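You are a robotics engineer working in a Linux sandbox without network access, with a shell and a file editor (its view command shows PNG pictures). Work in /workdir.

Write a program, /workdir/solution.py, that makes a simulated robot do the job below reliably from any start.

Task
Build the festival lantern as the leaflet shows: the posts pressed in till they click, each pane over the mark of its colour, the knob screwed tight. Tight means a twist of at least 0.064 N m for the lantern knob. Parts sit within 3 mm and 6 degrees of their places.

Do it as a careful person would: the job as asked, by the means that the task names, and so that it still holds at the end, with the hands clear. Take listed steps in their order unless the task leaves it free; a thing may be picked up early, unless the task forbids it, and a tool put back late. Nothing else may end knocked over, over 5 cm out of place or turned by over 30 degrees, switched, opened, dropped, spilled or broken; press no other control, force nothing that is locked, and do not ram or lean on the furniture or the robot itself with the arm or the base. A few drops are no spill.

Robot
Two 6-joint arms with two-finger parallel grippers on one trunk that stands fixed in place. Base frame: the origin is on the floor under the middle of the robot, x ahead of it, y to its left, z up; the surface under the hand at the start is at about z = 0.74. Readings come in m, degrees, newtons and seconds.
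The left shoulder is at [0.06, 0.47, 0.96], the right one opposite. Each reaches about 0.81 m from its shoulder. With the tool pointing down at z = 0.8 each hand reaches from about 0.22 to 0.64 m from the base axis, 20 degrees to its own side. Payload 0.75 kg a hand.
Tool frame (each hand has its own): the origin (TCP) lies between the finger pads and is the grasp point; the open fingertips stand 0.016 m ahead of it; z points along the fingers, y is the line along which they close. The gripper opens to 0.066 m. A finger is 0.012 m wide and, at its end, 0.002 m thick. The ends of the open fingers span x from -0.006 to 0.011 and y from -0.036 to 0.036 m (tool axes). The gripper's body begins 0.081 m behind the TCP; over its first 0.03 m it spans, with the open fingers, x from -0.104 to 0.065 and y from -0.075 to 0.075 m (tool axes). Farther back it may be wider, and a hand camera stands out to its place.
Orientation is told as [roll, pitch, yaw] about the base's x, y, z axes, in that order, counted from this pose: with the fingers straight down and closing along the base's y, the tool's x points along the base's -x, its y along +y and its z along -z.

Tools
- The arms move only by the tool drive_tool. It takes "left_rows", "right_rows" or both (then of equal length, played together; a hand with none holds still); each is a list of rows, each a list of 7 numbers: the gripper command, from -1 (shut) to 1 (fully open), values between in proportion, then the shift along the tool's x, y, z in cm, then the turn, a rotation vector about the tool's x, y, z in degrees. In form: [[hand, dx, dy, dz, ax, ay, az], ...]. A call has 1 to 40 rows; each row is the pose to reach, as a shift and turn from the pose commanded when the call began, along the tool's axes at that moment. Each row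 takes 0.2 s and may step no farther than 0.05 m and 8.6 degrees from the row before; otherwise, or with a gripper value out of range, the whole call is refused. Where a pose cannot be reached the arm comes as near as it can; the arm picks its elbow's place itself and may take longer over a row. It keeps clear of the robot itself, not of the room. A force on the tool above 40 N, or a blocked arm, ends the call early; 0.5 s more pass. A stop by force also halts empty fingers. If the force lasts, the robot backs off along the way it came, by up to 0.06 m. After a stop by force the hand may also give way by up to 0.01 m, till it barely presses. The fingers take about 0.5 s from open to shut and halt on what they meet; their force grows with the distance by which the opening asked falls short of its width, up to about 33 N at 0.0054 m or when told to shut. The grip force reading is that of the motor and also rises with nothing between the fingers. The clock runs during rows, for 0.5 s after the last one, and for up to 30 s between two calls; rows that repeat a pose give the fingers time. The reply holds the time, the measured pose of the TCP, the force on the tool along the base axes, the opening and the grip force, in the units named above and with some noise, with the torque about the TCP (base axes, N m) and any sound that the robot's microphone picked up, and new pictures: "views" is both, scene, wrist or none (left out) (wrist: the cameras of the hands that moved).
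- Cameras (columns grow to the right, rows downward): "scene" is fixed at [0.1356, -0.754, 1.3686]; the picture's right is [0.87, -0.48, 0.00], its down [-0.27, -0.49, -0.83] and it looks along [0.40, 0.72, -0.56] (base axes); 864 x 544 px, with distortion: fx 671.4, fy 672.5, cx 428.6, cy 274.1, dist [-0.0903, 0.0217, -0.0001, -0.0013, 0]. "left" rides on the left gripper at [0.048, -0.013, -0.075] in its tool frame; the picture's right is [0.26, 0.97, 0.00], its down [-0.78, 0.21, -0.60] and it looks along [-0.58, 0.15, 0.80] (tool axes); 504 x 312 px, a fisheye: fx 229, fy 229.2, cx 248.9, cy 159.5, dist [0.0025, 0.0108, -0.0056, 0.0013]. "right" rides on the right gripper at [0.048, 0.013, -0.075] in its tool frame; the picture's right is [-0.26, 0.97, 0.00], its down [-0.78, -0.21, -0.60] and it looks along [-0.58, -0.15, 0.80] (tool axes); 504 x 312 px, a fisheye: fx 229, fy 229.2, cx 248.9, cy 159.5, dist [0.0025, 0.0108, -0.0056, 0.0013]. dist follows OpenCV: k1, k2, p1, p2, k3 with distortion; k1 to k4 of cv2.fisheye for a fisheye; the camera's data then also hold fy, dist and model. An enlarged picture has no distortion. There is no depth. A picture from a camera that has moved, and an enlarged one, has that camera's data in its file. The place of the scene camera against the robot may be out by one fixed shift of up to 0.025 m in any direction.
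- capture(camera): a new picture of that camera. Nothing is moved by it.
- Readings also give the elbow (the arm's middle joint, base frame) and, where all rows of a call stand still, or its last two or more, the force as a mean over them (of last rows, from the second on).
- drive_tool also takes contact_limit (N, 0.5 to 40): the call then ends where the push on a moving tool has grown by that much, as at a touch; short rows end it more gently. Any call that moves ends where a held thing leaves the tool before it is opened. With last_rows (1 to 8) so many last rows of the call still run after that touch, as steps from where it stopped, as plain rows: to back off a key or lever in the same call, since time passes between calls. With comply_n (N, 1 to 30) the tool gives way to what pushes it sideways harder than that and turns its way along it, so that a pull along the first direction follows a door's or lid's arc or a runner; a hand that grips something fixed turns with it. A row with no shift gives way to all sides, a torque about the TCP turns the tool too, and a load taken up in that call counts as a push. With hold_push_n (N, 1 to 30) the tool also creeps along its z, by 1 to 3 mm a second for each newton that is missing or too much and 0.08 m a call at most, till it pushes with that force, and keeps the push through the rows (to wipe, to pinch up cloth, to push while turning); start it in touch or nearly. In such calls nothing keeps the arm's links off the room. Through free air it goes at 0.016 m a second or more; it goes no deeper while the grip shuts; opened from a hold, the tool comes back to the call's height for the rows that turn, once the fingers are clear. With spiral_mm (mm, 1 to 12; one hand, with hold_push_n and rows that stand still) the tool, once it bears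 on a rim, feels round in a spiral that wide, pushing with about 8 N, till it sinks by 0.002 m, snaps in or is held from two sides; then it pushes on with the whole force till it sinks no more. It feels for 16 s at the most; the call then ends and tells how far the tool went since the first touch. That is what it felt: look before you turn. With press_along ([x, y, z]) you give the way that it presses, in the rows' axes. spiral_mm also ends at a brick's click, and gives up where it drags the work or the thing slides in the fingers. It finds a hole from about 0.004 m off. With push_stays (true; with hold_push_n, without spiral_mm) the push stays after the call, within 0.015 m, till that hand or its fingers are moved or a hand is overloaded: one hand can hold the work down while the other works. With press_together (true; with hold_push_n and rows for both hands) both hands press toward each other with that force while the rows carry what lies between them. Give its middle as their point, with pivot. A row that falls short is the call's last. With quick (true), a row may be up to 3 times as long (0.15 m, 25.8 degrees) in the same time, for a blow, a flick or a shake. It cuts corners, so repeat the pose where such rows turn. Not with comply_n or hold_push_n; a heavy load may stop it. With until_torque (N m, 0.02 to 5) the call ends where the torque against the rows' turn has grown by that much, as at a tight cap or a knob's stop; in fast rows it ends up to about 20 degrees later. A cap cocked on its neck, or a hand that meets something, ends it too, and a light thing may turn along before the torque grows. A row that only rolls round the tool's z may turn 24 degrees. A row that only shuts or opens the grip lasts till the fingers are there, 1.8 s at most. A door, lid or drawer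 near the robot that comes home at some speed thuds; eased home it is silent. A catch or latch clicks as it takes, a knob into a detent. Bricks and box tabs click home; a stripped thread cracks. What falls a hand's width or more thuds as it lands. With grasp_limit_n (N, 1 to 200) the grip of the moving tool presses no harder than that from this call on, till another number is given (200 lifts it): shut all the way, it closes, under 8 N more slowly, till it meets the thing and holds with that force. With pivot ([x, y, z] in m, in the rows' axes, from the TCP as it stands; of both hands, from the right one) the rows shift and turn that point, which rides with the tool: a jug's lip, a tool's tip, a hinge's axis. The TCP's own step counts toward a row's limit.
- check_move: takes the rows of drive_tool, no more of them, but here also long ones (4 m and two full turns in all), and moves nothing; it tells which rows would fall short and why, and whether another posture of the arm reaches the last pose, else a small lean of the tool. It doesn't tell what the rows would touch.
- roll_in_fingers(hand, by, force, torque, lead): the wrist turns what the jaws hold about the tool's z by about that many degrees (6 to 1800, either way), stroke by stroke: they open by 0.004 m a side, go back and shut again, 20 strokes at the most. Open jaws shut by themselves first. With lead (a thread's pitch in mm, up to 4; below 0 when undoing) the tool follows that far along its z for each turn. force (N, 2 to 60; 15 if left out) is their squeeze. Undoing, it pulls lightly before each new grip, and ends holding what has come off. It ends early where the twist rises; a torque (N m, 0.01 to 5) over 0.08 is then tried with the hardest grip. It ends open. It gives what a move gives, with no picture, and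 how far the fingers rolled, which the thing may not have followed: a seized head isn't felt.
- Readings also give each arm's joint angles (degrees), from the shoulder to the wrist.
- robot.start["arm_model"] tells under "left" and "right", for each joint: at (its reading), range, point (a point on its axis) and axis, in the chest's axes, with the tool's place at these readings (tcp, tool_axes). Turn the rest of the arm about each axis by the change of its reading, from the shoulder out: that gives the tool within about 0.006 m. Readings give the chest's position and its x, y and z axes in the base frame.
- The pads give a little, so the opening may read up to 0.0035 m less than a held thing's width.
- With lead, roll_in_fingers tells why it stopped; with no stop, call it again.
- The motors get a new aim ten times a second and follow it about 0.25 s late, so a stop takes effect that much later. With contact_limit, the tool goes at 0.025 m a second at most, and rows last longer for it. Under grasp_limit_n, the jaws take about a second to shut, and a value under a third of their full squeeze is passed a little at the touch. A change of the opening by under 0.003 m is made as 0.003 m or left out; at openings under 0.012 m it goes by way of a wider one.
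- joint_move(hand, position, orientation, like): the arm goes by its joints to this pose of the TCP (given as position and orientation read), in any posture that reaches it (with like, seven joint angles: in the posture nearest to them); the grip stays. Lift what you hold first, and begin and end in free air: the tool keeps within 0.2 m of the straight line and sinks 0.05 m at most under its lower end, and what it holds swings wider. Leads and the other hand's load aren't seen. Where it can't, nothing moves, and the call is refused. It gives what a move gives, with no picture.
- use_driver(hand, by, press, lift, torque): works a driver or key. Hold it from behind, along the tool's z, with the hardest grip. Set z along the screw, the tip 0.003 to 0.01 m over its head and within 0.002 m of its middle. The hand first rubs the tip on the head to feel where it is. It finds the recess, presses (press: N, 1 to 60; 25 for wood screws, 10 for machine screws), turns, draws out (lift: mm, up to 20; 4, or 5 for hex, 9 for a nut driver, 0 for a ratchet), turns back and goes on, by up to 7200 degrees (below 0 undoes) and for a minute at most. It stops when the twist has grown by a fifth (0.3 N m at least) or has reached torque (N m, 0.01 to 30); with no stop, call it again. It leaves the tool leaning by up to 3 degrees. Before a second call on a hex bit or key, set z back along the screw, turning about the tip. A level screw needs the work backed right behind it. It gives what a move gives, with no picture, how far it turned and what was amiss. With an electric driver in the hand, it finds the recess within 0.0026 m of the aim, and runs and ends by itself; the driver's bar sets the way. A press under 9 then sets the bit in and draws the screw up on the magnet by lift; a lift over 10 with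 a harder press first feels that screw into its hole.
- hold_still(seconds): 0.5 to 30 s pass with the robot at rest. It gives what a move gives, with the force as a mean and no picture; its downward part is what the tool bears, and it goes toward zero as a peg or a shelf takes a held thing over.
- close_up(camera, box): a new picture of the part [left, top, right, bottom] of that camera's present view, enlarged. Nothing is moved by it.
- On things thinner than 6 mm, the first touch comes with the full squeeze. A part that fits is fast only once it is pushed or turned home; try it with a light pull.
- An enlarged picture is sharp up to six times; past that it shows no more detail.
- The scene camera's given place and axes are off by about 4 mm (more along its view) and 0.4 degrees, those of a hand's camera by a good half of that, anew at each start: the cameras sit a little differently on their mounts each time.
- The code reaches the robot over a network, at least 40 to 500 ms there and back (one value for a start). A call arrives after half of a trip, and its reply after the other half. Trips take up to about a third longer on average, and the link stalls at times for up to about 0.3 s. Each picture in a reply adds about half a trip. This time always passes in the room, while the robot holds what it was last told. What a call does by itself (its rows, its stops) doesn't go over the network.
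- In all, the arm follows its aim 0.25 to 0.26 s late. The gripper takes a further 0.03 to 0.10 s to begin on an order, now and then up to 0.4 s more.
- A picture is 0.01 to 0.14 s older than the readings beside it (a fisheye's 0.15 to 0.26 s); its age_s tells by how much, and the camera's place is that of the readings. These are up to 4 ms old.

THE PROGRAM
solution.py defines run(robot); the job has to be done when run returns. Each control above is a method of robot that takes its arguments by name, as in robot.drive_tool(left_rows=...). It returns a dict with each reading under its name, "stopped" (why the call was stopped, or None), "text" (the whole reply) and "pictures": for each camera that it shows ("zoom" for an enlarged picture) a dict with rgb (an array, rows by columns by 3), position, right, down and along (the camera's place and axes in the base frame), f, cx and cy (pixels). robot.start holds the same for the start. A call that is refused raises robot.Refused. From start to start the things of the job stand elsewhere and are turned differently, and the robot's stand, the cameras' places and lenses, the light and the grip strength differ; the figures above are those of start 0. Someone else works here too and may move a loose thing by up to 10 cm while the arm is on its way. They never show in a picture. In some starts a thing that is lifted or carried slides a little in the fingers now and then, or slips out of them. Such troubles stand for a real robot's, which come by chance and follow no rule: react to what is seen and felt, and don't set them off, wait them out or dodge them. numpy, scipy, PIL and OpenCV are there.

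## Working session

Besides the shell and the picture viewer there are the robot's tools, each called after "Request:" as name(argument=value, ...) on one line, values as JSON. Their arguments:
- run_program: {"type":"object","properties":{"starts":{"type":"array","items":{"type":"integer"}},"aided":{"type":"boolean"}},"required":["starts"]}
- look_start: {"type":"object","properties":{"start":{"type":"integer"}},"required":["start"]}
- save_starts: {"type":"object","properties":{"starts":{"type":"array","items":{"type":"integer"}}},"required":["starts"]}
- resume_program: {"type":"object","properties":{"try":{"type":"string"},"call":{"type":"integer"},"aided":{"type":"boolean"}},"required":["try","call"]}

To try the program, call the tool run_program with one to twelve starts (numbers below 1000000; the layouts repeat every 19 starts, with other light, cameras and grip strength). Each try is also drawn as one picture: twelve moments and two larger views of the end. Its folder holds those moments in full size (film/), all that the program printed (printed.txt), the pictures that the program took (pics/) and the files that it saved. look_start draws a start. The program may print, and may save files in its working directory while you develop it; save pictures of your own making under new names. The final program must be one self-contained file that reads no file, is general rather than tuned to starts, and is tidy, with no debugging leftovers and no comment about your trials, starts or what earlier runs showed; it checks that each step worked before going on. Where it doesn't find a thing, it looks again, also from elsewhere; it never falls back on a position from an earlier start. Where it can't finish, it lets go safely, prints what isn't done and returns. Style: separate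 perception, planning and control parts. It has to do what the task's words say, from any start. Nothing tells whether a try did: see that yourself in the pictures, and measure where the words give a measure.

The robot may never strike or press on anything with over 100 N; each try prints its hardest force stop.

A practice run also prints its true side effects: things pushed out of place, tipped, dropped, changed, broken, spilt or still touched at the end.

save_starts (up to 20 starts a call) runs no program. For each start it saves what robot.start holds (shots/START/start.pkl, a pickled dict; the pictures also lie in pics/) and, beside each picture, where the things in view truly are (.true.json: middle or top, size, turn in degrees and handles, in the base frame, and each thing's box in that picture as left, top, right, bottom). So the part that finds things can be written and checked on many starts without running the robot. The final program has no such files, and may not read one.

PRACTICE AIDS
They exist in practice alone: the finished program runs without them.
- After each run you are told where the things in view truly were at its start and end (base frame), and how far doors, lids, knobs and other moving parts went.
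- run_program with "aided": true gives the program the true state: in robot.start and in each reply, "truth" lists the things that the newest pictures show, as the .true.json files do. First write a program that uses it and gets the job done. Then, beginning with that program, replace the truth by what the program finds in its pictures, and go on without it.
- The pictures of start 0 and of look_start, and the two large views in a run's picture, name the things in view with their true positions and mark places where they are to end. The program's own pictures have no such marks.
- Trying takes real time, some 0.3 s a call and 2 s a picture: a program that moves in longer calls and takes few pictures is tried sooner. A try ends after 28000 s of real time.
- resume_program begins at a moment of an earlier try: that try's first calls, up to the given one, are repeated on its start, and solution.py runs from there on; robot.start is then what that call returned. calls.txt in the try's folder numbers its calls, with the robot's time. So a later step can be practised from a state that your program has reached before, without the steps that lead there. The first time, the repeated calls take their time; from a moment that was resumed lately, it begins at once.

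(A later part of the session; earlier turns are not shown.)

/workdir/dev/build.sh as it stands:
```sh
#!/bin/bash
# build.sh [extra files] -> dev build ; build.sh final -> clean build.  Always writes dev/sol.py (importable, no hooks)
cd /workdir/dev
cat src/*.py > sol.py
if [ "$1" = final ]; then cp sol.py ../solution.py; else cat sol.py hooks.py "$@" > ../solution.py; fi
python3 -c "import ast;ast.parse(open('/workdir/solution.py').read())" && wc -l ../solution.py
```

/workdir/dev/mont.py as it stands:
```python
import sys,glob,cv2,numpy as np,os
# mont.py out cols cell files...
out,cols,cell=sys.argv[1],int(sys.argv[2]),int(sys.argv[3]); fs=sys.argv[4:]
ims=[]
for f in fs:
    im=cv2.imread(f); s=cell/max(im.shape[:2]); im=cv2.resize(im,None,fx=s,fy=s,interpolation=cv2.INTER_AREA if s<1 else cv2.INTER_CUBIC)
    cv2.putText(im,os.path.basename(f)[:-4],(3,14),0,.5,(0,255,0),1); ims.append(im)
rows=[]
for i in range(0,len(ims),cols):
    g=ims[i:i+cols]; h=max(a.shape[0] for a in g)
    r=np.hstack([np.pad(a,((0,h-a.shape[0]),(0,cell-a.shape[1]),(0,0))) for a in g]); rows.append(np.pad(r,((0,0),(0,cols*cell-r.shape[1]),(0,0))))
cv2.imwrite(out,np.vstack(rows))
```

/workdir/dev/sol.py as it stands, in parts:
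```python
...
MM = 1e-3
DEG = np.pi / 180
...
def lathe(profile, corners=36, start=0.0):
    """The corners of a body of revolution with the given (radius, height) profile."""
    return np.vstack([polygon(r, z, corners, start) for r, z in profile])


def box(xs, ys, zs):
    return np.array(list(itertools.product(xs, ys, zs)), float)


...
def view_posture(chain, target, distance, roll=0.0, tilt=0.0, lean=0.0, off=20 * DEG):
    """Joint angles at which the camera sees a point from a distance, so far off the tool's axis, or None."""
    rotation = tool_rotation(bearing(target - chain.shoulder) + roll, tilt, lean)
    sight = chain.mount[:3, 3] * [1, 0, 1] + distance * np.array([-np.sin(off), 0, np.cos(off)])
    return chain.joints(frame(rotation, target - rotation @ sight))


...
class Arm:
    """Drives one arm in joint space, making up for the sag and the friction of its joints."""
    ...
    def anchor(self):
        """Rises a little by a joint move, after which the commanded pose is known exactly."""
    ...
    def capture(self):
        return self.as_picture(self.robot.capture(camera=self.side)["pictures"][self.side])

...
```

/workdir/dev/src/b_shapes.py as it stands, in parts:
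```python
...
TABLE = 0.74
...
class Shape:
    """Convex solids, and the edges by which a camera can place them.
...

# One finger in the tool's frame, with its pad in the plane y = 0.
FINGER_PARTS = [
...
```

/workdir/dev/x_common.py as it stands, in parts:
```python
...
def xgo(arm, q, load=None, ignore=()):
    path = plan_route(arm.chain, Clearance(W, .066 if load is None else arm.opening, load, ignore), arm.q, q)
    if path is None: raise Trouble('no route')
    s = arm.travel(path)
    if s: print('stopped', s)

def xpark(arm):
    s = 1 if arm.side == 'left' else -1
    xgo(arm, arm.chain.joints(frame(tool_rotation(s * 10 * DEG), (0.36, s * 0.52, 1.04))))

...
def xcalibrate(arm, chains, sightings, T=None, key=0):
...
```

View /workdir/tmp/a.png

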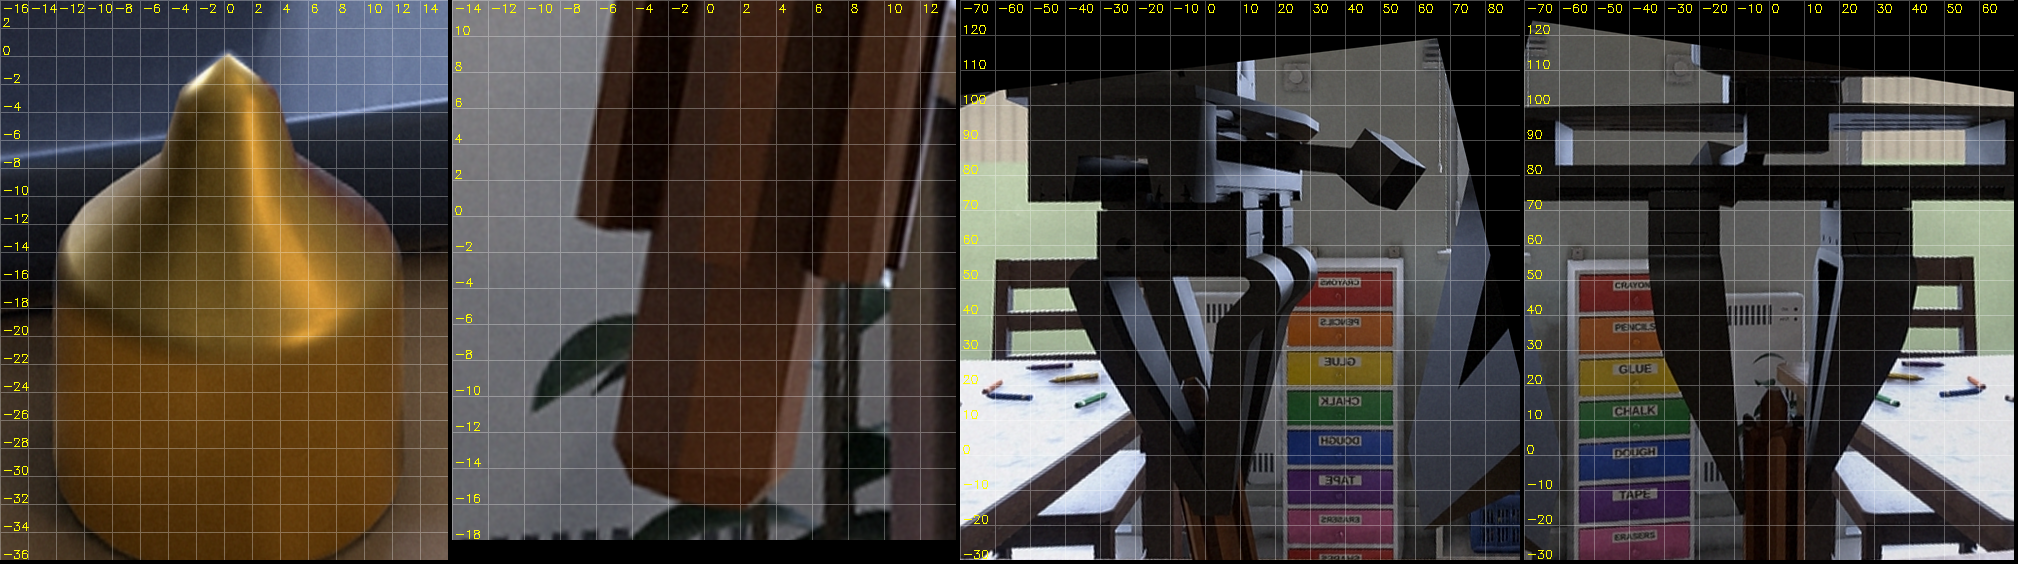

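```bash
cd /workdir/dev
python3 - <<'E'
p='src/b_shapes.py'; s=open(p).read()
a=s.index('# One finger in')
s=s[:a]+'''KNOB = Shape(outlined=[lathe(np.array(profile) * MM) for profile in
                       ([(12, 0), (12, 14.5), (11, 16), (4.6, 20.5)], [(4.6, 20.5), (3.3, 25.5), (0.3, 28)])], step=1.5 * MM)

# One finger in the tool's frame, with its tip on the plane y = 0, and the rest of the hand.
FINGER_PARTS = [
    np.vstack([box((-2, 8), (0, 3), [17]), box((-28, 20), (2, 26), [-35])]) * MM,
    np.vstack([box((-28, 20), (2, 26), [-35]), box((-34, 27), (3, 28), [-47, -75])]) * MM,
]
FINGERS = [Shape([part * [1, side, 1] for part in FINGER_PARTS]) for side in (1, -1)]
HAND = Shape([box((-50, 28), (-75, 75), (-72, -200)) * MM, box((-104, 0), (-45, 45), (-90, -140)) * MM,
              box((25, 65), (-30, 30), (-68, -95)) * MM])
PAD = np.array([2.5, 0, 11]) * MM        # where the fingertips press
ROBOT_PLATE = Shape([box((0.13, 0.175), (-0.6, 0.6), (0.82, 0.855))])


'''
open(p,'w').write(s)
E
cat > x4.py <<'E'
def experiment(robot):
    L, R = Arm(robot, 'left'), Arm(robot, 'right')
    chains = {'right': R.chain}; S = []
    L.anchor(); R.anchor()
    xpark(L)
    global sight, print
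    _s = sight; _p = print
    def sight(arm, *a):
        if len(S) >= 2: arm.capture()
        return _s(arm, *a)
    def print(*a, **k): pass
    T = xcalibrate(R, chains, S); print = _p
    for tgt in [(.33, -.27), (.52, -.2), (.5, -.48), (.4, .12)]:
        q = view_posture(R.chain, np.array([*tgt, TABLE]), .4, 0, 0, 0, 22 * DEG)
        if q is None: print('no', tgt); continue
        xgo(R, q); R.capture()
    NOTES.append(('S', S)); NOTES.append(('cal', {s: (c.offsets, c.mount) for s, c in chains.items()})); NOTES.append(('base', T)); print(len(S))
E
./build.sh x_common.py x4.py
```

```text
1176 ../solution.py
```

Request:
run_program(starts=[0,5,8,11,13,16,17])

```text
start 0: the program ran to its end; ended at 52 s after 29 calls; force stops 0; side effects: none; picture: runs/011_start0/film.png
truly, at the start (base frame, m): lantern base middle [0.466, 0.046, 0.751], turned -140.0 degrees; electric candle middle [0.555, -0.152, 0.773], turned -90.0 degrees; pink lantern pane middle [0.514, 0.369, 0.796], turned -92.0 degrees; orange lantern pane middle [0.376, 0.373, 0.796], turned -92.0 degrees; teal lantern pane middle [0.56, 0.367, 0.796], turned -92.0 degrees; pink lantern pane middle [0.606, 0.366, 0.796], turned -92.0 degrees; orange lantern pane middle [0.468, 0.37, 0.796], turned -92.0 degrees; teal lantern pane middle [0.422, 0.371, 0.796], turned -92.0 degrees; lantern crown ring middle [0.412, -0.24, 0.757], turned -90.0 degrees; lantern dome middle [0.556, -0.291, 0.776], turned 67.0 degrees; lantern post middle [0.373, 0.253, 0.81], turned -92.0 degrees; lantern post middle [0.419, 0.251, 0.81], turned -92.0 degrees; lantern post middle [0.465, 0.25, 0.81], turned -92.0 degrees; lantern post middle [0.511, 0.249, 0.81], turned -92.0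 degrees; lantern post middle [0.557, 0.247, 0.81], turned -92.0 degrees; lantern post middle [0.603, 0.246, 0.81], turned -92.0 degrees
truly, at the end (base frame, m): lantern base middle [0.466, 0.046, 0.751], turned -140.0 degrees; electric candle middle [0.555, -0.152, 0.773], turned -90.0 degrees; pink lantern pane middle [0.514, 0.369, 0.796], turned -92.0 degrees; orange lantern pane middle [0.376, 0.373, 0.796], turned -92.0 degrees; teal lantern pane middle [0.56, 0.367, 0.796], turned -92.0 degrees; pink lantern pane middle [0.606, 0.366, 0.796], turned -92.0 degrees; orange lantern pane middle [0.468, 0.37, 0.796], turned -92.0 degrees; teal lantern pane middle [0.422, 0.371, 0.796], turned -92.0 degrees; lantern crown ring middle [0.412, -0.24, 0.757], turned -90.0 degrees; lantern dome middle [0.556, -0.291, 0.776], turned 67.0 degrees; lantern post middle [0.373, 0.253, 0.81], turned -92.0 degrees; lantern post middle [0.419, 0.251, 0.81], turned -92.0 degrees; lantern post middle [0.465, 0.25, 0.81], turned -92.0 degrees; lantern post middle [0.511, 0.249, 0.81], turned -92.0 degrees; lantern post middle [0.557, 0.247, 0.81], turned -92.0 degrees; lantern post middle [0.603, 0.246, 0.81], turned -92.0 degrees
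no (0.4, 0.12)
6
real 97 s {'joint_move': 3, 'drive_tool': 72, 'capture': 12, 'close_up': 7} pics 16 cpu 4

start 5: the program ran to its end; ended at 64 s after 28 calls; force stops 0; side effects: none; picture: runs/011_start5/film.png
truly, at the start (base frame, m): lantern base middle [0.35, -0.199, 0.751], turned -19.0 degrees; electric candle middle [0.64, -0.401, 0.769], turned -81.0 degrees; pink lantern pane middle [0.405, 0.183, 0.796], turned -88.0 degrees; orange lantern pane middle [0.267, 0.178, 0.796], turned -88.0 degrees; teal lantern pane middle [0.451, 0.185, 0.796], turned -88.0 degrees; pink lantern pane middle [0.497, 0.186, 0.796], turned -88.0 degrees; orange lantern pane middle [0.359, 0.181, 0.796], turned -88.0 degrees; teal lantern pane middle [0.313, 0.18, 0.796], turned -88.0 degrees; lantern crown ring middle [0.312, -0.44, 0.757], turned -90.0 degrees; lantern dome middle [0.448, -0.44, 0.776], turned -90.0 degrees; lantern post middle [0.271, 0.058, 0.81], turned -88.0 degrees; lantern post middle [0.317, 0.06, 0.81], turned -88.0 degrees; lantern post middle [0.363, 0.061, 0.81], turned -88.0 degrees; lantern post middle [0.409, 0.063, 0.81], turned -88.0 degrees; lantern post middle [0.455, 0.065, 0.81], turned -88.0 degrees; lantern post middle [0.501, 0.066, 0.81], turned -88.0 degrees
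truly, at the end (base frame, m): lantern base middle [0.35, -0.199, 0.751], turned -19.0 degrees; electric candle middle [0.64, -0.401, 0.769], turned -81.0 degrees; pink lantern pane middle [0.405, 0.183, 0.796], turned -88.0 degrees; orange lantern pane middle [0.267, 0.178, 0.796], turned -88.0 degrees; teal lantern pane middle [0.451, 0.185, 0.796], turned -88.0 degrees; pink lantern pane middle [0.497, 0.186, 0.796], turned -88.0 degrees; orange lantern pane middle [0.359, 0.181, 0.796], turned -88.0 degrees; teal lantern pane middle [0.313, 0.18, 0.796], turned -88.0 degrees; lantern crown ring middle [0.312, -0.44, 0.757], turned -90.0 degrees; lantern dome middle [0.448, -0.44, 0.776], turned -90.0 degrees; lantern post middle [0.271, 0.058, 0.81], turned -88.0 degrees; lantern post middle [0.317, 0.06, 0.81], turned -88.0 degrees; lantern post middle [0.363, 0.061, 0.81], turned -88.0 degrees; lantern post middle [0.409, 0.063, 0.81], turned -88.0 degrees; lantern post middle [0.455, 0.065, 0.81], turned -88.0 degrees; lantern post middle [0.501, 0.066, 0.81], turned -88.0 degrees
no (0.4, 0.12)
5
real 112 s {'joint_move': 3, 'drive_tool': 76, 'capture': 18, 'close_up': 12} pics 16 cpu 4

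start 8: the program ran to its end; ended at 1 s after 2 calls; force stops 0; side effects: none; picture: runs/011_start8/film.png
truly, at the start (base frame, m): lantern base middle [0.404, 0.092, 0.751], turned 29.0 degrees; electric candle middle [0.666, -0.153, 0.769], turned -180.0 degrees; pink lantern pane middle [0.45, 0.416, 0.796], turned -89.0 degrees; orange lantern pane middle [0.312, 0.414, 0.796], turned -89.0 degrees; teal lantern pane middle [0.496, 0.417, 0.796], turned -89.0 degrees; pink lantern pane middle [0.542, 0.418, 0.796], turned -89.0 degrees; orange lantern pane middle [0.404, 0.416, 0.796], turned -89.0 degrees; teal lantern pane middle [0.358, 0.415, 0.796], turned -89.0 degrees; lantern crown ring middle [0.362, -0.19, 0.757], turned -90.0 degrees; lantern dome middle [0.376, -0.371, 0.772], turned -40.0 degrees; lantern post middle [0.314, 0.294, 0.81], turned -89.0 degrees; lantern post middle [0.36, 0.295, 0.81], turned -89.0 degrees; lantern post middle [0.406, 0.296, 0.81], turned -89.0 degrees; lantern post middle [0.452, 0.297, 0.81], turned -89.0 degrees; lantern post middle [0.498, 0.297, 0.81], turned -89.0 degrees; lantern post middle [0.544, 0.298, 0.81], turned -89.0 degrees
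truly, at the end (base frame, m): lantern base middle [0.404, 0.092, 0.751], turned 29.0 degrees; electric candle middle [0.666, -0.153, 0.769], turned -180.0 degrees; pink lantern pane middle [0.45, 0.416, 0.796], turned -89.0 degrees; orange lantern pane middle [0.312, 0.414, 0.796], turned -89.0 degrees; teal lantern pane middle [0.496, 0.417, 0.796], turned -89.0 degrees; pink lantern pane middle [0.542, 0.418, 0.796], turned -89.0 degrees; orange lantern pane middle [0.404, 0.416, 0.796], turned -89.0 degrees; teal lantern pane middle [0.358, 0.415, 0.796], turned -89.0 degrees; lantern crown ring middle [0.362, -0.19, 0.757], turned -90.0 degrees; lantern dome middle [0.376, -0.371, 0.772], turned -40.0 degrees; lantern post middle [0.314, 0.294, 0.81], turned -89.0 degrees; lantern post middle [0.36, 0.295, 0.81], turned -89.0 degrees; lantern post middle [0.406, 0.296, 0.81], turned -89.0 degrees; lantern post middle [0.452, 0.297, 0.81], turned -89.0 degrees; lantern post middle [0.498, 0.297, 0.81], turned -89.0 degrees; lantern post middle [0.544, 0.298, 0.81], turned -89.0 degrees
int_move(hand=self.side, position=target[:3, 3].tolist(),
                ~~~~~~~~~~~~~~~~~~~~~^^^^^^^^^^^^^^^^^^^^^^^^^^^^^^^^^^^^^^^^^^^^^^^^^
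                                      orientation=angles.tolist(), like=like))
                                      ^^^^^^^^^^^^^^^^^^^^^^^^^^^^^^^^^^^^^^^
  File "solution.py", line 1082, in g
    t0 = time.time(); r = f(**k); s.real[name] = s.real.get(name, 0) + time.time() - t0
                          ~^^^^^
           ~~~~~~~~~~~~^^
Refused: it found no way there; nothing moved

real 2 s {'joint_move': 1} pics 0 cpu 1

start 11: the program ran to its end; ended at 59 s after 29 calls; force stops 0; side effects: none; picture: runs/011_start11/film.png
truly, at the start (base frame, m): lantern base middle [0.378, -0.059, 0.751], turned -171.0 degrees; electric candle middle [0.455, -0.252, 0.773], turned -90.0 degrees; pink lantern pane middle [0.386, 0.272, 0.796], turned -82.0 degrees; orange lantern pane middle [0.25, 0.253, 0.796], turned -82.0 degrees; teal lantern pane middle [0.432, 0.278, 0.796], turned -82.0 degrees; pink lantern pane middle [0.478, 0.284, 0.796], turned -82.0 degrees; orange lantern pane middle [0.341, 0.265, 0.796], turned -82.0 degrees; teal lantern pane middle [0.295, 0.259, 0.796], turned -82.0 degrees; lantern crown ring middle [0.312, -0.34, 0.757], turned -90.0 degrees; lantern dome middle [0.448, -0.34, 0.776], turned -90.0 degrees; lantern post middle [0.266, 0.134, 0.81], turned -82.0 degrees; lantern post middle [0.311, 0.14, 0.81], turned -82.0 degrees; lantern post middle [0.357, 0.147, 0.81], turned -82.0 degrees; lantern post middle [0.402, 0.153, 0.81], turned -82.0 degrees; lantern post middle [0.448, 0.159, 0.81], turned -82.0 degrees; lantern post middle [0.494, 0.165, 0.81], turned -82.0 degrees
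truly, at the end (base frame, m): lantern base middle [0.378, -0.059, 0.751], turned -171.0 degrees; electric candle middle [0.455, -0.252, 0.773], turned -90.0 degrees; pink lantern pane middle [0.386, 0.272, 0.796], turned -82.0 degrees; orange lantern pane middle [0.25, 0.253, 0.796], turned -82.0 degrees; teal lantern pane middle [0.432, 0.278, 0.796], turned -82.0 degrees; pink lantern pane middle [0.478, 0.284, 0.796], turned -82.0 degrees; orange lantern pane middle [0.341, 0.265, 0.796], turned -82.0 degrees; teal lantern pane middle [0.295, 0.259, 0.796], turned -82.0 degrees; lantern crown ring middle [0.312, -0.34, 0.757], turned -90.0 degrees; lantern dome middle [0.448, -0.34, 0.776], turned -90.0 degrees; lantern post middle [0.266, 0.134, 0.81], turned -82.0 degrees; lantern post middle [0.311, 0.14, 0.81], turned -82.0 degrees; lantern post middle [0.357, 0.147, 0.81], turned -82.0 degrees; lantern post middle [0.402, 0.153, 0.81], turned -82.0 degrees; lantern post middle [0.448, 0.159, 0.81], turned -82.0 degrees; lantern post middle [0.494, 0.165, 0.81], turned -82.0 degrees
no (0.4, 0.12)
6
real 106 s {'joint_move': 3, 'drive_tool': 75, 'capture': 15, 'close_up': 9} pics 16 cpu 4

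start 13: the program ran to its end; ended at 60 s after 29 calls; force stops 0; side effects: none; picture: runs/011_start13/film.png
truly, at the start (base frame, m): lantern base middle [0.363, -0.008, 0.751], turned 40.0 degrees; electric candle middle [0.583, -0.184, 0.769], turned -52.0 degrees; pink lantern pane middle [0.463, 0.306, 0.796], turned -88.0 degrees; orange lantern pane middle [0.326, 0.3, 0.796], turned -88.0 degrees; teal lantern pane middle [0.509, 0.307, 0.796], turned -88.0 degrees; pink lantern pane middle [0.555, 0.309, 0.796], turned -88.0 degrees; orange lantern pane middle [0.417, 0.304, 0.796], turned -88.0 degrees; teal lantern pane middle [0.372, 0.302, 0.796], turned -88.0 degrees; lantern crown ring middle [0.362, -0.29, 0.757], turned -90.0 degrees; lantern dome middle [0.506, -0.304, 0.776], turned 168.0 degrees; lantern post middle [0.33, 0.18, 0.81], turned -88.0 degrees; lantern post middle [0.376, 0.182, 0.81], turned -88.0 degrees; lantern post middle [0.422, 0.184, 0.81], turned -88.0 degrees; lantern post middle [0.468, 0.186, 0.81], turned -88.0 degrees; lantern post middle [0.514, 0.187, 0.81], turned -88.0 degrees; lantern post middle [0.56, 0.189, 0.81], turned -88.0 degrees
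truly, at the end (base frame, m): lantern base middle [0.363, -0.008, 0.751], turned 40.0 degrees; electric candle middle [0.583, -0.184, 0.769], turned -52.0 degrees; pink lantern pane middle [0.463, 0.306, 0.796], turned -88.0 degrees; orange lantern pane middle [0.326, 0.3, 0.796], turned -88.0 degrees; teal lantern pane middle [0.509, 0.307, 0.796], turned -88.0 degrees; pink lantern pane middle [0.555, 0.309, 0.796], turned -88.0 degrees; orange lantern pane middle [0.417, 0.304, 0.796], turned -88.0 degrees; teal lantern pane middle [0.372, 0.302, 0.796], turned -88.0 degrees; lantern crown ring middle [0.362, -0.29, 0.757], turned -90.0 degrees; lantern dome middle [0.506, -0.304, 0.776], turned 168.0 degrees; lantern post middle [0.33, 0.18, 0.81], turned -88.0 degrees; lantern post middle [0.376, 0.182, 0.81], turned -88.0 degrees; lantern post middle [0.422, 0.184, 0.81], turned -88.0 degrees; lantern post middle [0.468, 0.186, 0.81], turned -88.0 degrees; lantern post middle [0.514, 0.187, 0.81], turned -88.0 degrees; lantern post middle [0.56, 0.189, 0.81], turned -88.0 degrees
no (0.4, 0.12)
6
real 108 s {'joint_move': 3, 'drive_tool': 79, 'capture': 15, 'close_up': 8} pics 16 cpu 4

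start 16: the program ran to its end; ended at 63 s after 29 calls; force stops 0; side effects: none; picture: runs/011_start16/film.png
truly, at the start (base frame, m): lantern base middle [0.274, -0.092, 0.751], turned 178.0 degrees; electric candle middle [0.484, -0.224, 0.769], turned -169.0 degrees; pink lantern pane middle [0.37, 0.288, 0.796], turned -95.0 degrees; orange lantern pane middle [0.232, 0.3, 0.796], turned -95.0 degrees; teal lantern pane middle [0.416, 0.284, 0.796], turned -95.0 degrees; pink lantern pane middle [0.461, 0.28, 0.796], turned -95.0 degrees; orange lantern pane middle [0.324, 0.292, 0.796], turned -95.0 degrees; teal lantern pane middle [0.278, 0.296, 0.796], turned -95.0 degrees; lantern crown ring middle [0.262, -0.34, 0.757], turned -90.0 degrees; lantern dome middle [0.333, -0.512, 0.772], turned 87.0 degrees; lantern post middle [0.222, 0.181, 0.81], turned -95.0 degrees; lantern post middle [0.268, 0.177, 0.81], turned -95.0 degrees; lantern post middle [0.314, 0.173, 0.81], turned -95.0 degrees; lantern post middle [0.359, 0.169, 0.81], turned -95.0 degrees; lantern post middle [0.405, 0.165, 0.81], turned -95.0 degrees; lantern post middle [0.451, 0.161, 0.81], turned -95.0 degrees
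truly, at the end (base frame, m): lantern base middle [0.274, -0.092, 0.751], turned 178.0 degrees; electric candle middle [0.484, -0.224, 0.769], turned -169.0 degrees; pink lantern pane middle [0.37, 0.288, 0.796], turned -95.0 degrees; orange lantern pane middle [0.232, 0.3, 0.796], turned -95.0 degrees; teal lantern pane middle [0.416, 0.284, 0.796], turned -95.0 degrees; pink lantern pane middle [0.461, 0.28, 0.796], turned -95.0 degrees; orange lantern pane middle [0.324, 0.292, 0.796], turned -95.0 degrees; teal lantern pane middle [0.278, 0.296, 0.796], turned -95.0 degrees; lantern crown ring middle [0.262, -0.34, 0.757], turned -90.0 degrees; lantern dome middle [0.333, -0.512, 0.772], turned 87.0 degrees; lantern post middle [0.222, 0.181, 0.81], turned -95.0 degrees; lantern post middle [0.268, 0.177, 0.81], turned -95.0 degrees; lantern post middle [0.314, 0.173, 0.81], turned -95.0 degrees; lantern post middle [0.359, 0.169, 0.81], turned -95.0 degrees; lantern post middle [0.405, 0.165, 0.81], turned -95.0 degrees; lantern post middle [0.451, 0.161, 0.81], turned -95.0 degrees
no (0.4, 0.12)
5
real 117 s {'joint_move': 3, 'drive_tool': 88, 'capture': 15, 'close_up': 8} pics 16 cpu 4

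start 17: the program ran to its end; ended at 58 s after 29 calls; force stops 0; side effects: none; picture: runs/011_start17/film.png
truly, at the start (base frame, m): lantern base middle [0.355, -0.099, 0.751], turned 87.0 degrees; electric candle middle [0.397, -0.257, 0.773], turned -108.0 degrees; pink lantern pane middle [0.361, 0.26, 0.796], turned -95.0 degrees; orange lantern pane middle [0.224, 0.271, 0.796], turned -95.0 degrees; teal lantern pane middle [0.407, 0.256, 0.796], turned -95.0 degrees; pink lantern pane middle [0.453, 0.253, 0.796], turned -95.0 degrees; orange lantern pane middle [0.316, 0.264, 0.796], turned -95.0 degrees; teal lantern pane middle [0.27, 0.268, 0.796], turned -95.0 degrees; lantern crown ring middle [0.262, -0.34, 0.757], turned -90.0 degrees; lantern dome middle [0.41, -0.365, 0.777], turned 117.0 degrees; lantern post middle [0.214, 0.152, 0.81], turned -95.0 degrees; lantern post middle [0.26, 0.148, 0.81], turned -95.0 degrees; lantern post middle [0.306, 0.144, 0.81], turned -95.0 degrees; lantern post middle [0.352, 0.141, 0.81], turned -95.0 degrees; lantern post middle [0.397, 0.137, 0.81], turned -95.0 degrees; lantern post middle [0.443, 0.133, 0.81], turned -95.0 degrees
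truly, at the end (base frame, m): lantern base middle [0.355, -0.099, 0.751], turned 87.0 degrees; electric candle middle [0.397, -0.257, 0.773], turned -108.0 degrees; pink lantern pane middle [0.361, 0.26, 0.796], turned -95.0 degrees; orange lantern pane middle [0.224, 0.271, 0.796], turned -95.0 degrees; teal lantern pane middle [0.407, 0.256, 0.796], turned -95.0 degrees; pink lantern pane middle [0.453, 0.253, 0.796], turned -95.0 degrees; orange lantern pane middle [0.316, 0.264, 0.796], turned -95.0 degrees; teal lantern pane middle [0.27, 0.268, 0.796], turned -95.0 degrees; lantern crown ring middle [0.262, -0.34, 0.757], turned -90.0 degrees; lantern dome middle [0.41, -0.365, 0.777], turned 117.0 degrees; lantern post middle [0.214, 0.152, 0.81], turned -95.0 degrees; lantern post middle [0.26, 0.148, 0.81], turned -95.0 degrees; lantern post middle [0.306, 0.144, 0.81], turned -95.0 degrees; lantern post middle [0.352, 0.141, 0.81], turned -95.0 degrees; lantern post middle [0.397, 0.137, 0.81], turned -95.0 degrees; lantern post middle [0.443, 0.133, 0.81], turned -95.0 degrees
no (0.4, 0.12)
6
real 107 s {'joint_move': 3, 'drive_tool': 80, 'capture': 13, 'close_up': 7} pics 16 cpu 4
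```

```bash
cd /workdir; python3 dev/mont.py tmp/a.png 5 400 $(for d in runs/011_*; do ls $d/pics/*right.png | tail -5; done)
```

```text
(no output)
```

View /workdir/tmp/a.png

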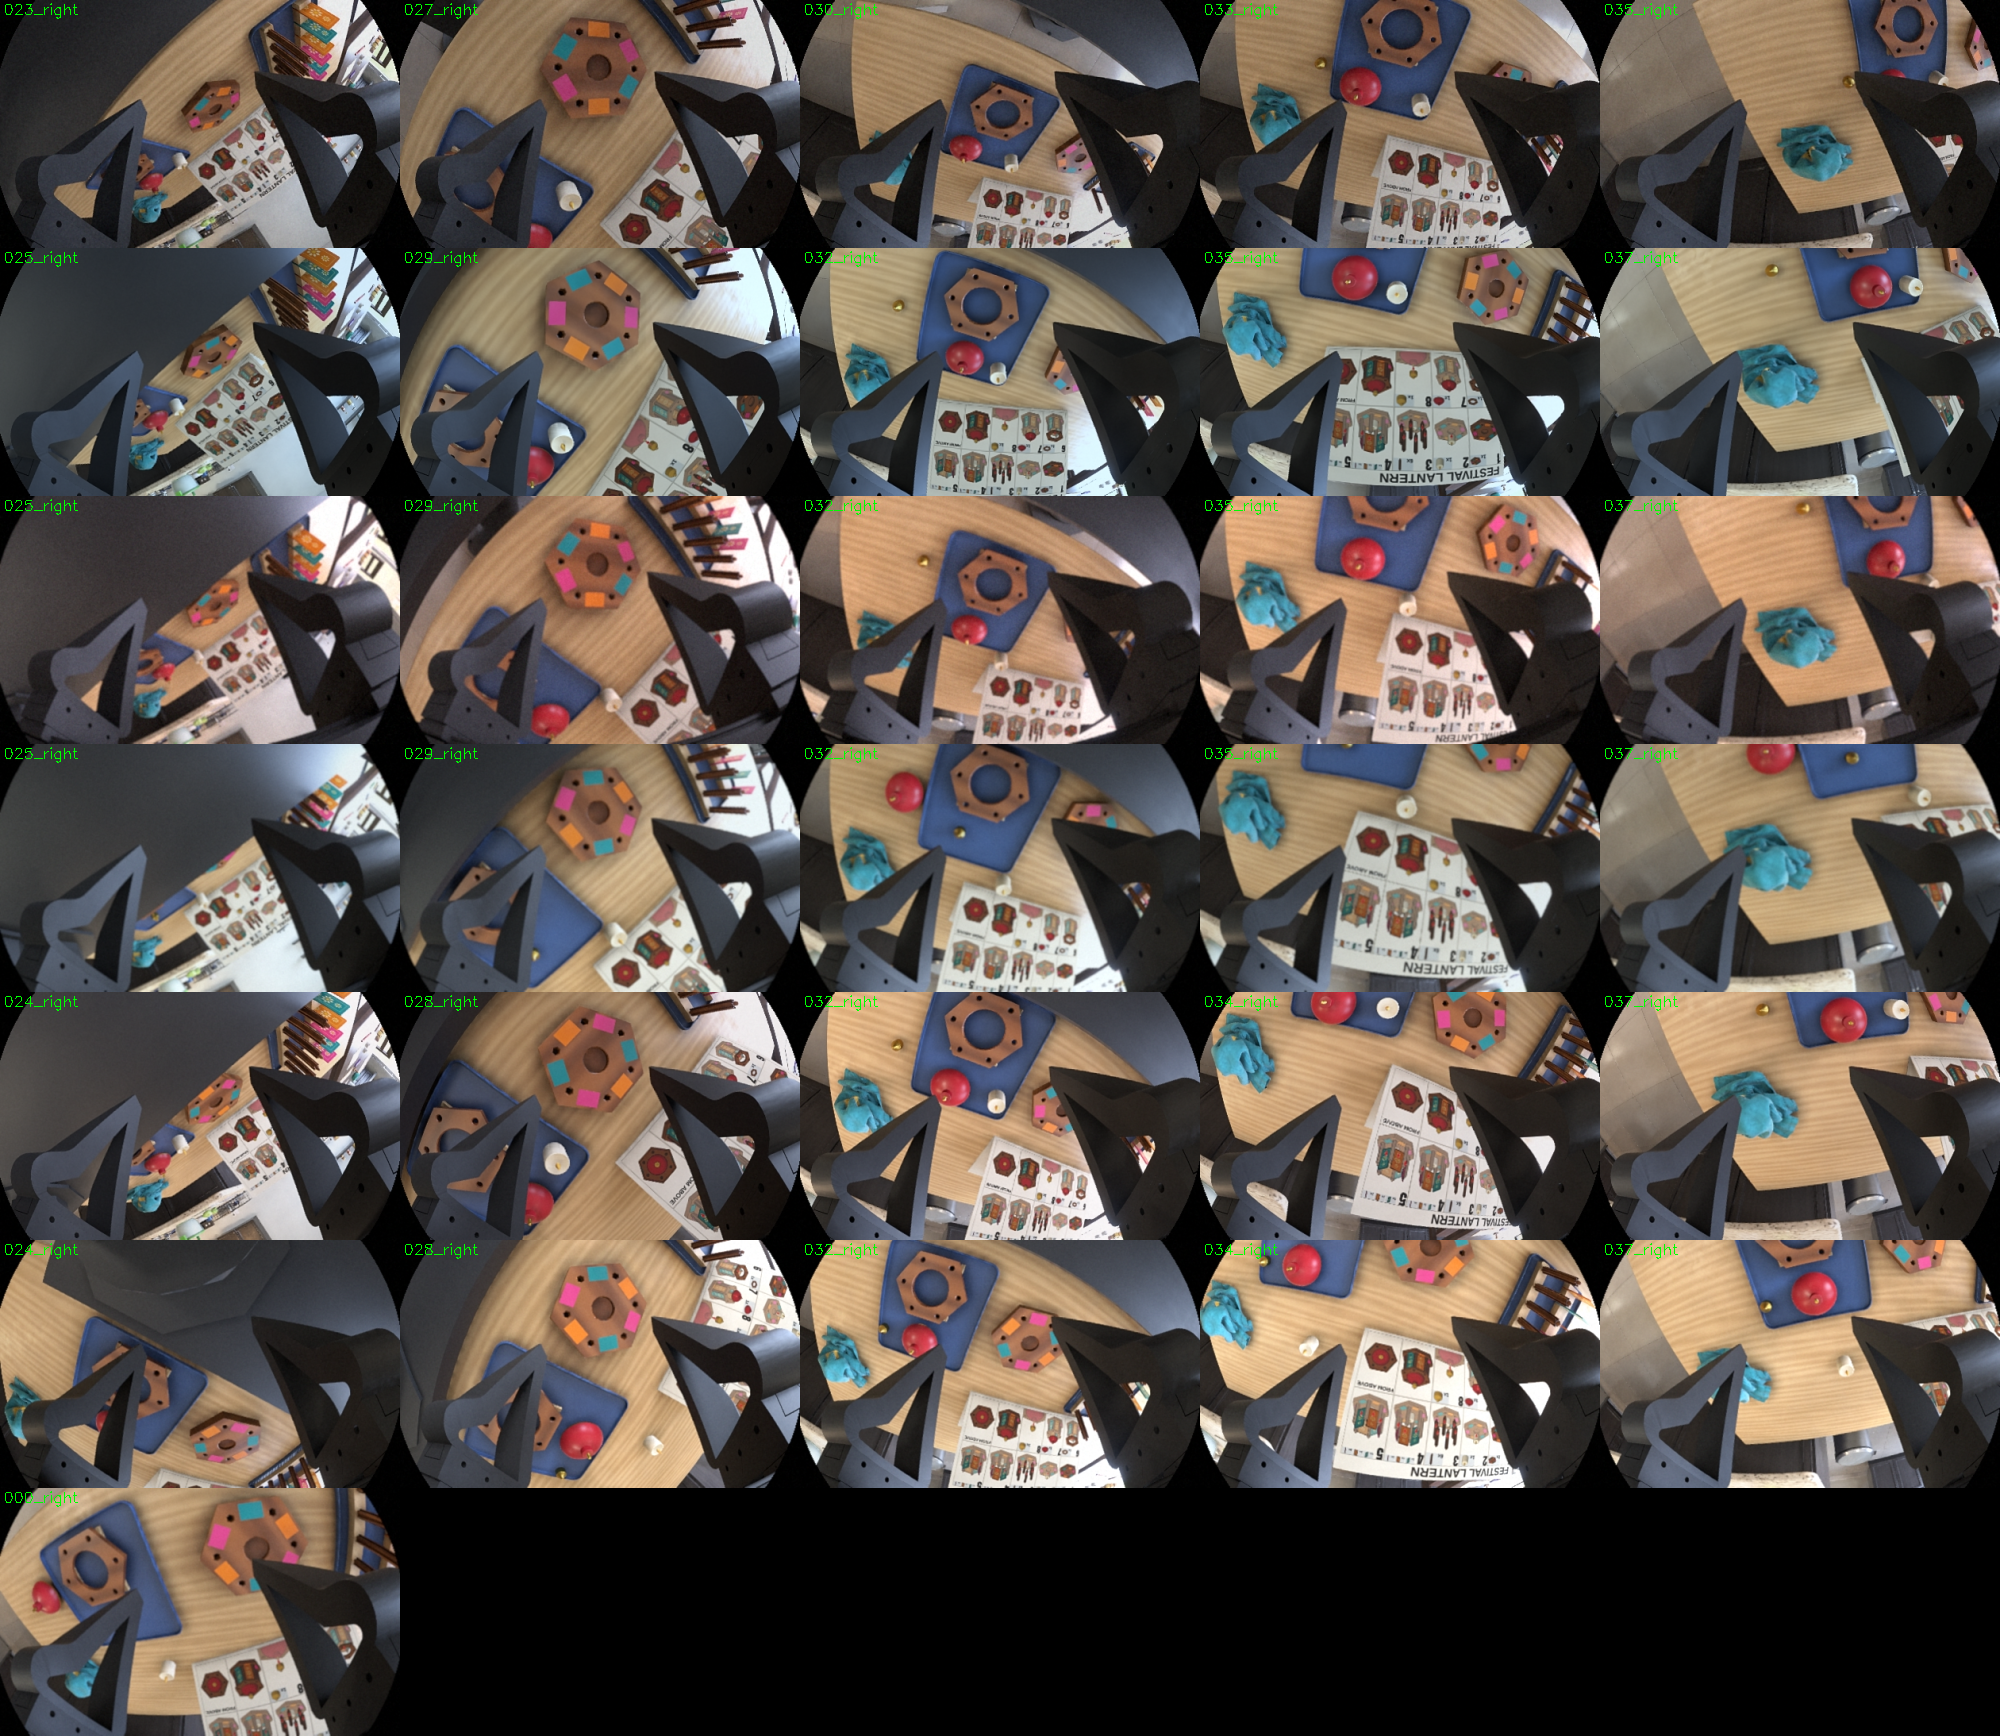

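```bash
cd /workdir && ls dev dev/src runs && wc -l dev/src/*.py && cat dev/build.sh
```

```text
dev:
an1.py
an2.py
an3.py
an4.py
an5.py
an6.py
base_exp.py
build.sh
e1.py
e2.py
e3.py
geo1.py
hooks.py
kin.py
lib.py
m1.py
m2.py
m3.py
m4.py
m5.py
m6.py
m7.py
mont.py
plot.py
q_base.py
sol.py
src
t_base.py
t_fing.py
x1.py
x2.py
x3.py
x4.py
x_common.py

dev/src:
a_geometry.py
b_shapes.py
c_vision.py
d_chain.py
e_world.py
f_arm.py

runs:
002_start0
003_start0
004_start0
005_start1
005_start4
005_start9
006_start1
007_start1
008_start1
009_start1
010_start1
010_start4
011_start0
011_start11
011_start13
011_start16
011_start17
011_start5
011_start8
  166 dev/src/a_geometry.py
  175 dev/src/b_shapes.py
  269 dev/src/c_vision.py
  184 dev/src/d_chain.py
  116 dev/src/e_world.py
  156 dev/src/f_arm.py
 1066 total
#!/bin/bash
# build.sh [extra files] -> dev build ; build.sh final -> clean build.  Always writes dev/sol.py (importable, no hooks)
cd /workdir/dev
cat src/*.py > sol.py
if [ "$1" = final ]; then cp sol.py ../solution.py; else cat sol.py hooks.py "$@" > ../solution.py; fi
python3 -c "import ast;ast.parse(open('/workdir/solution.py').read())" && wc -l ../solution.py
```

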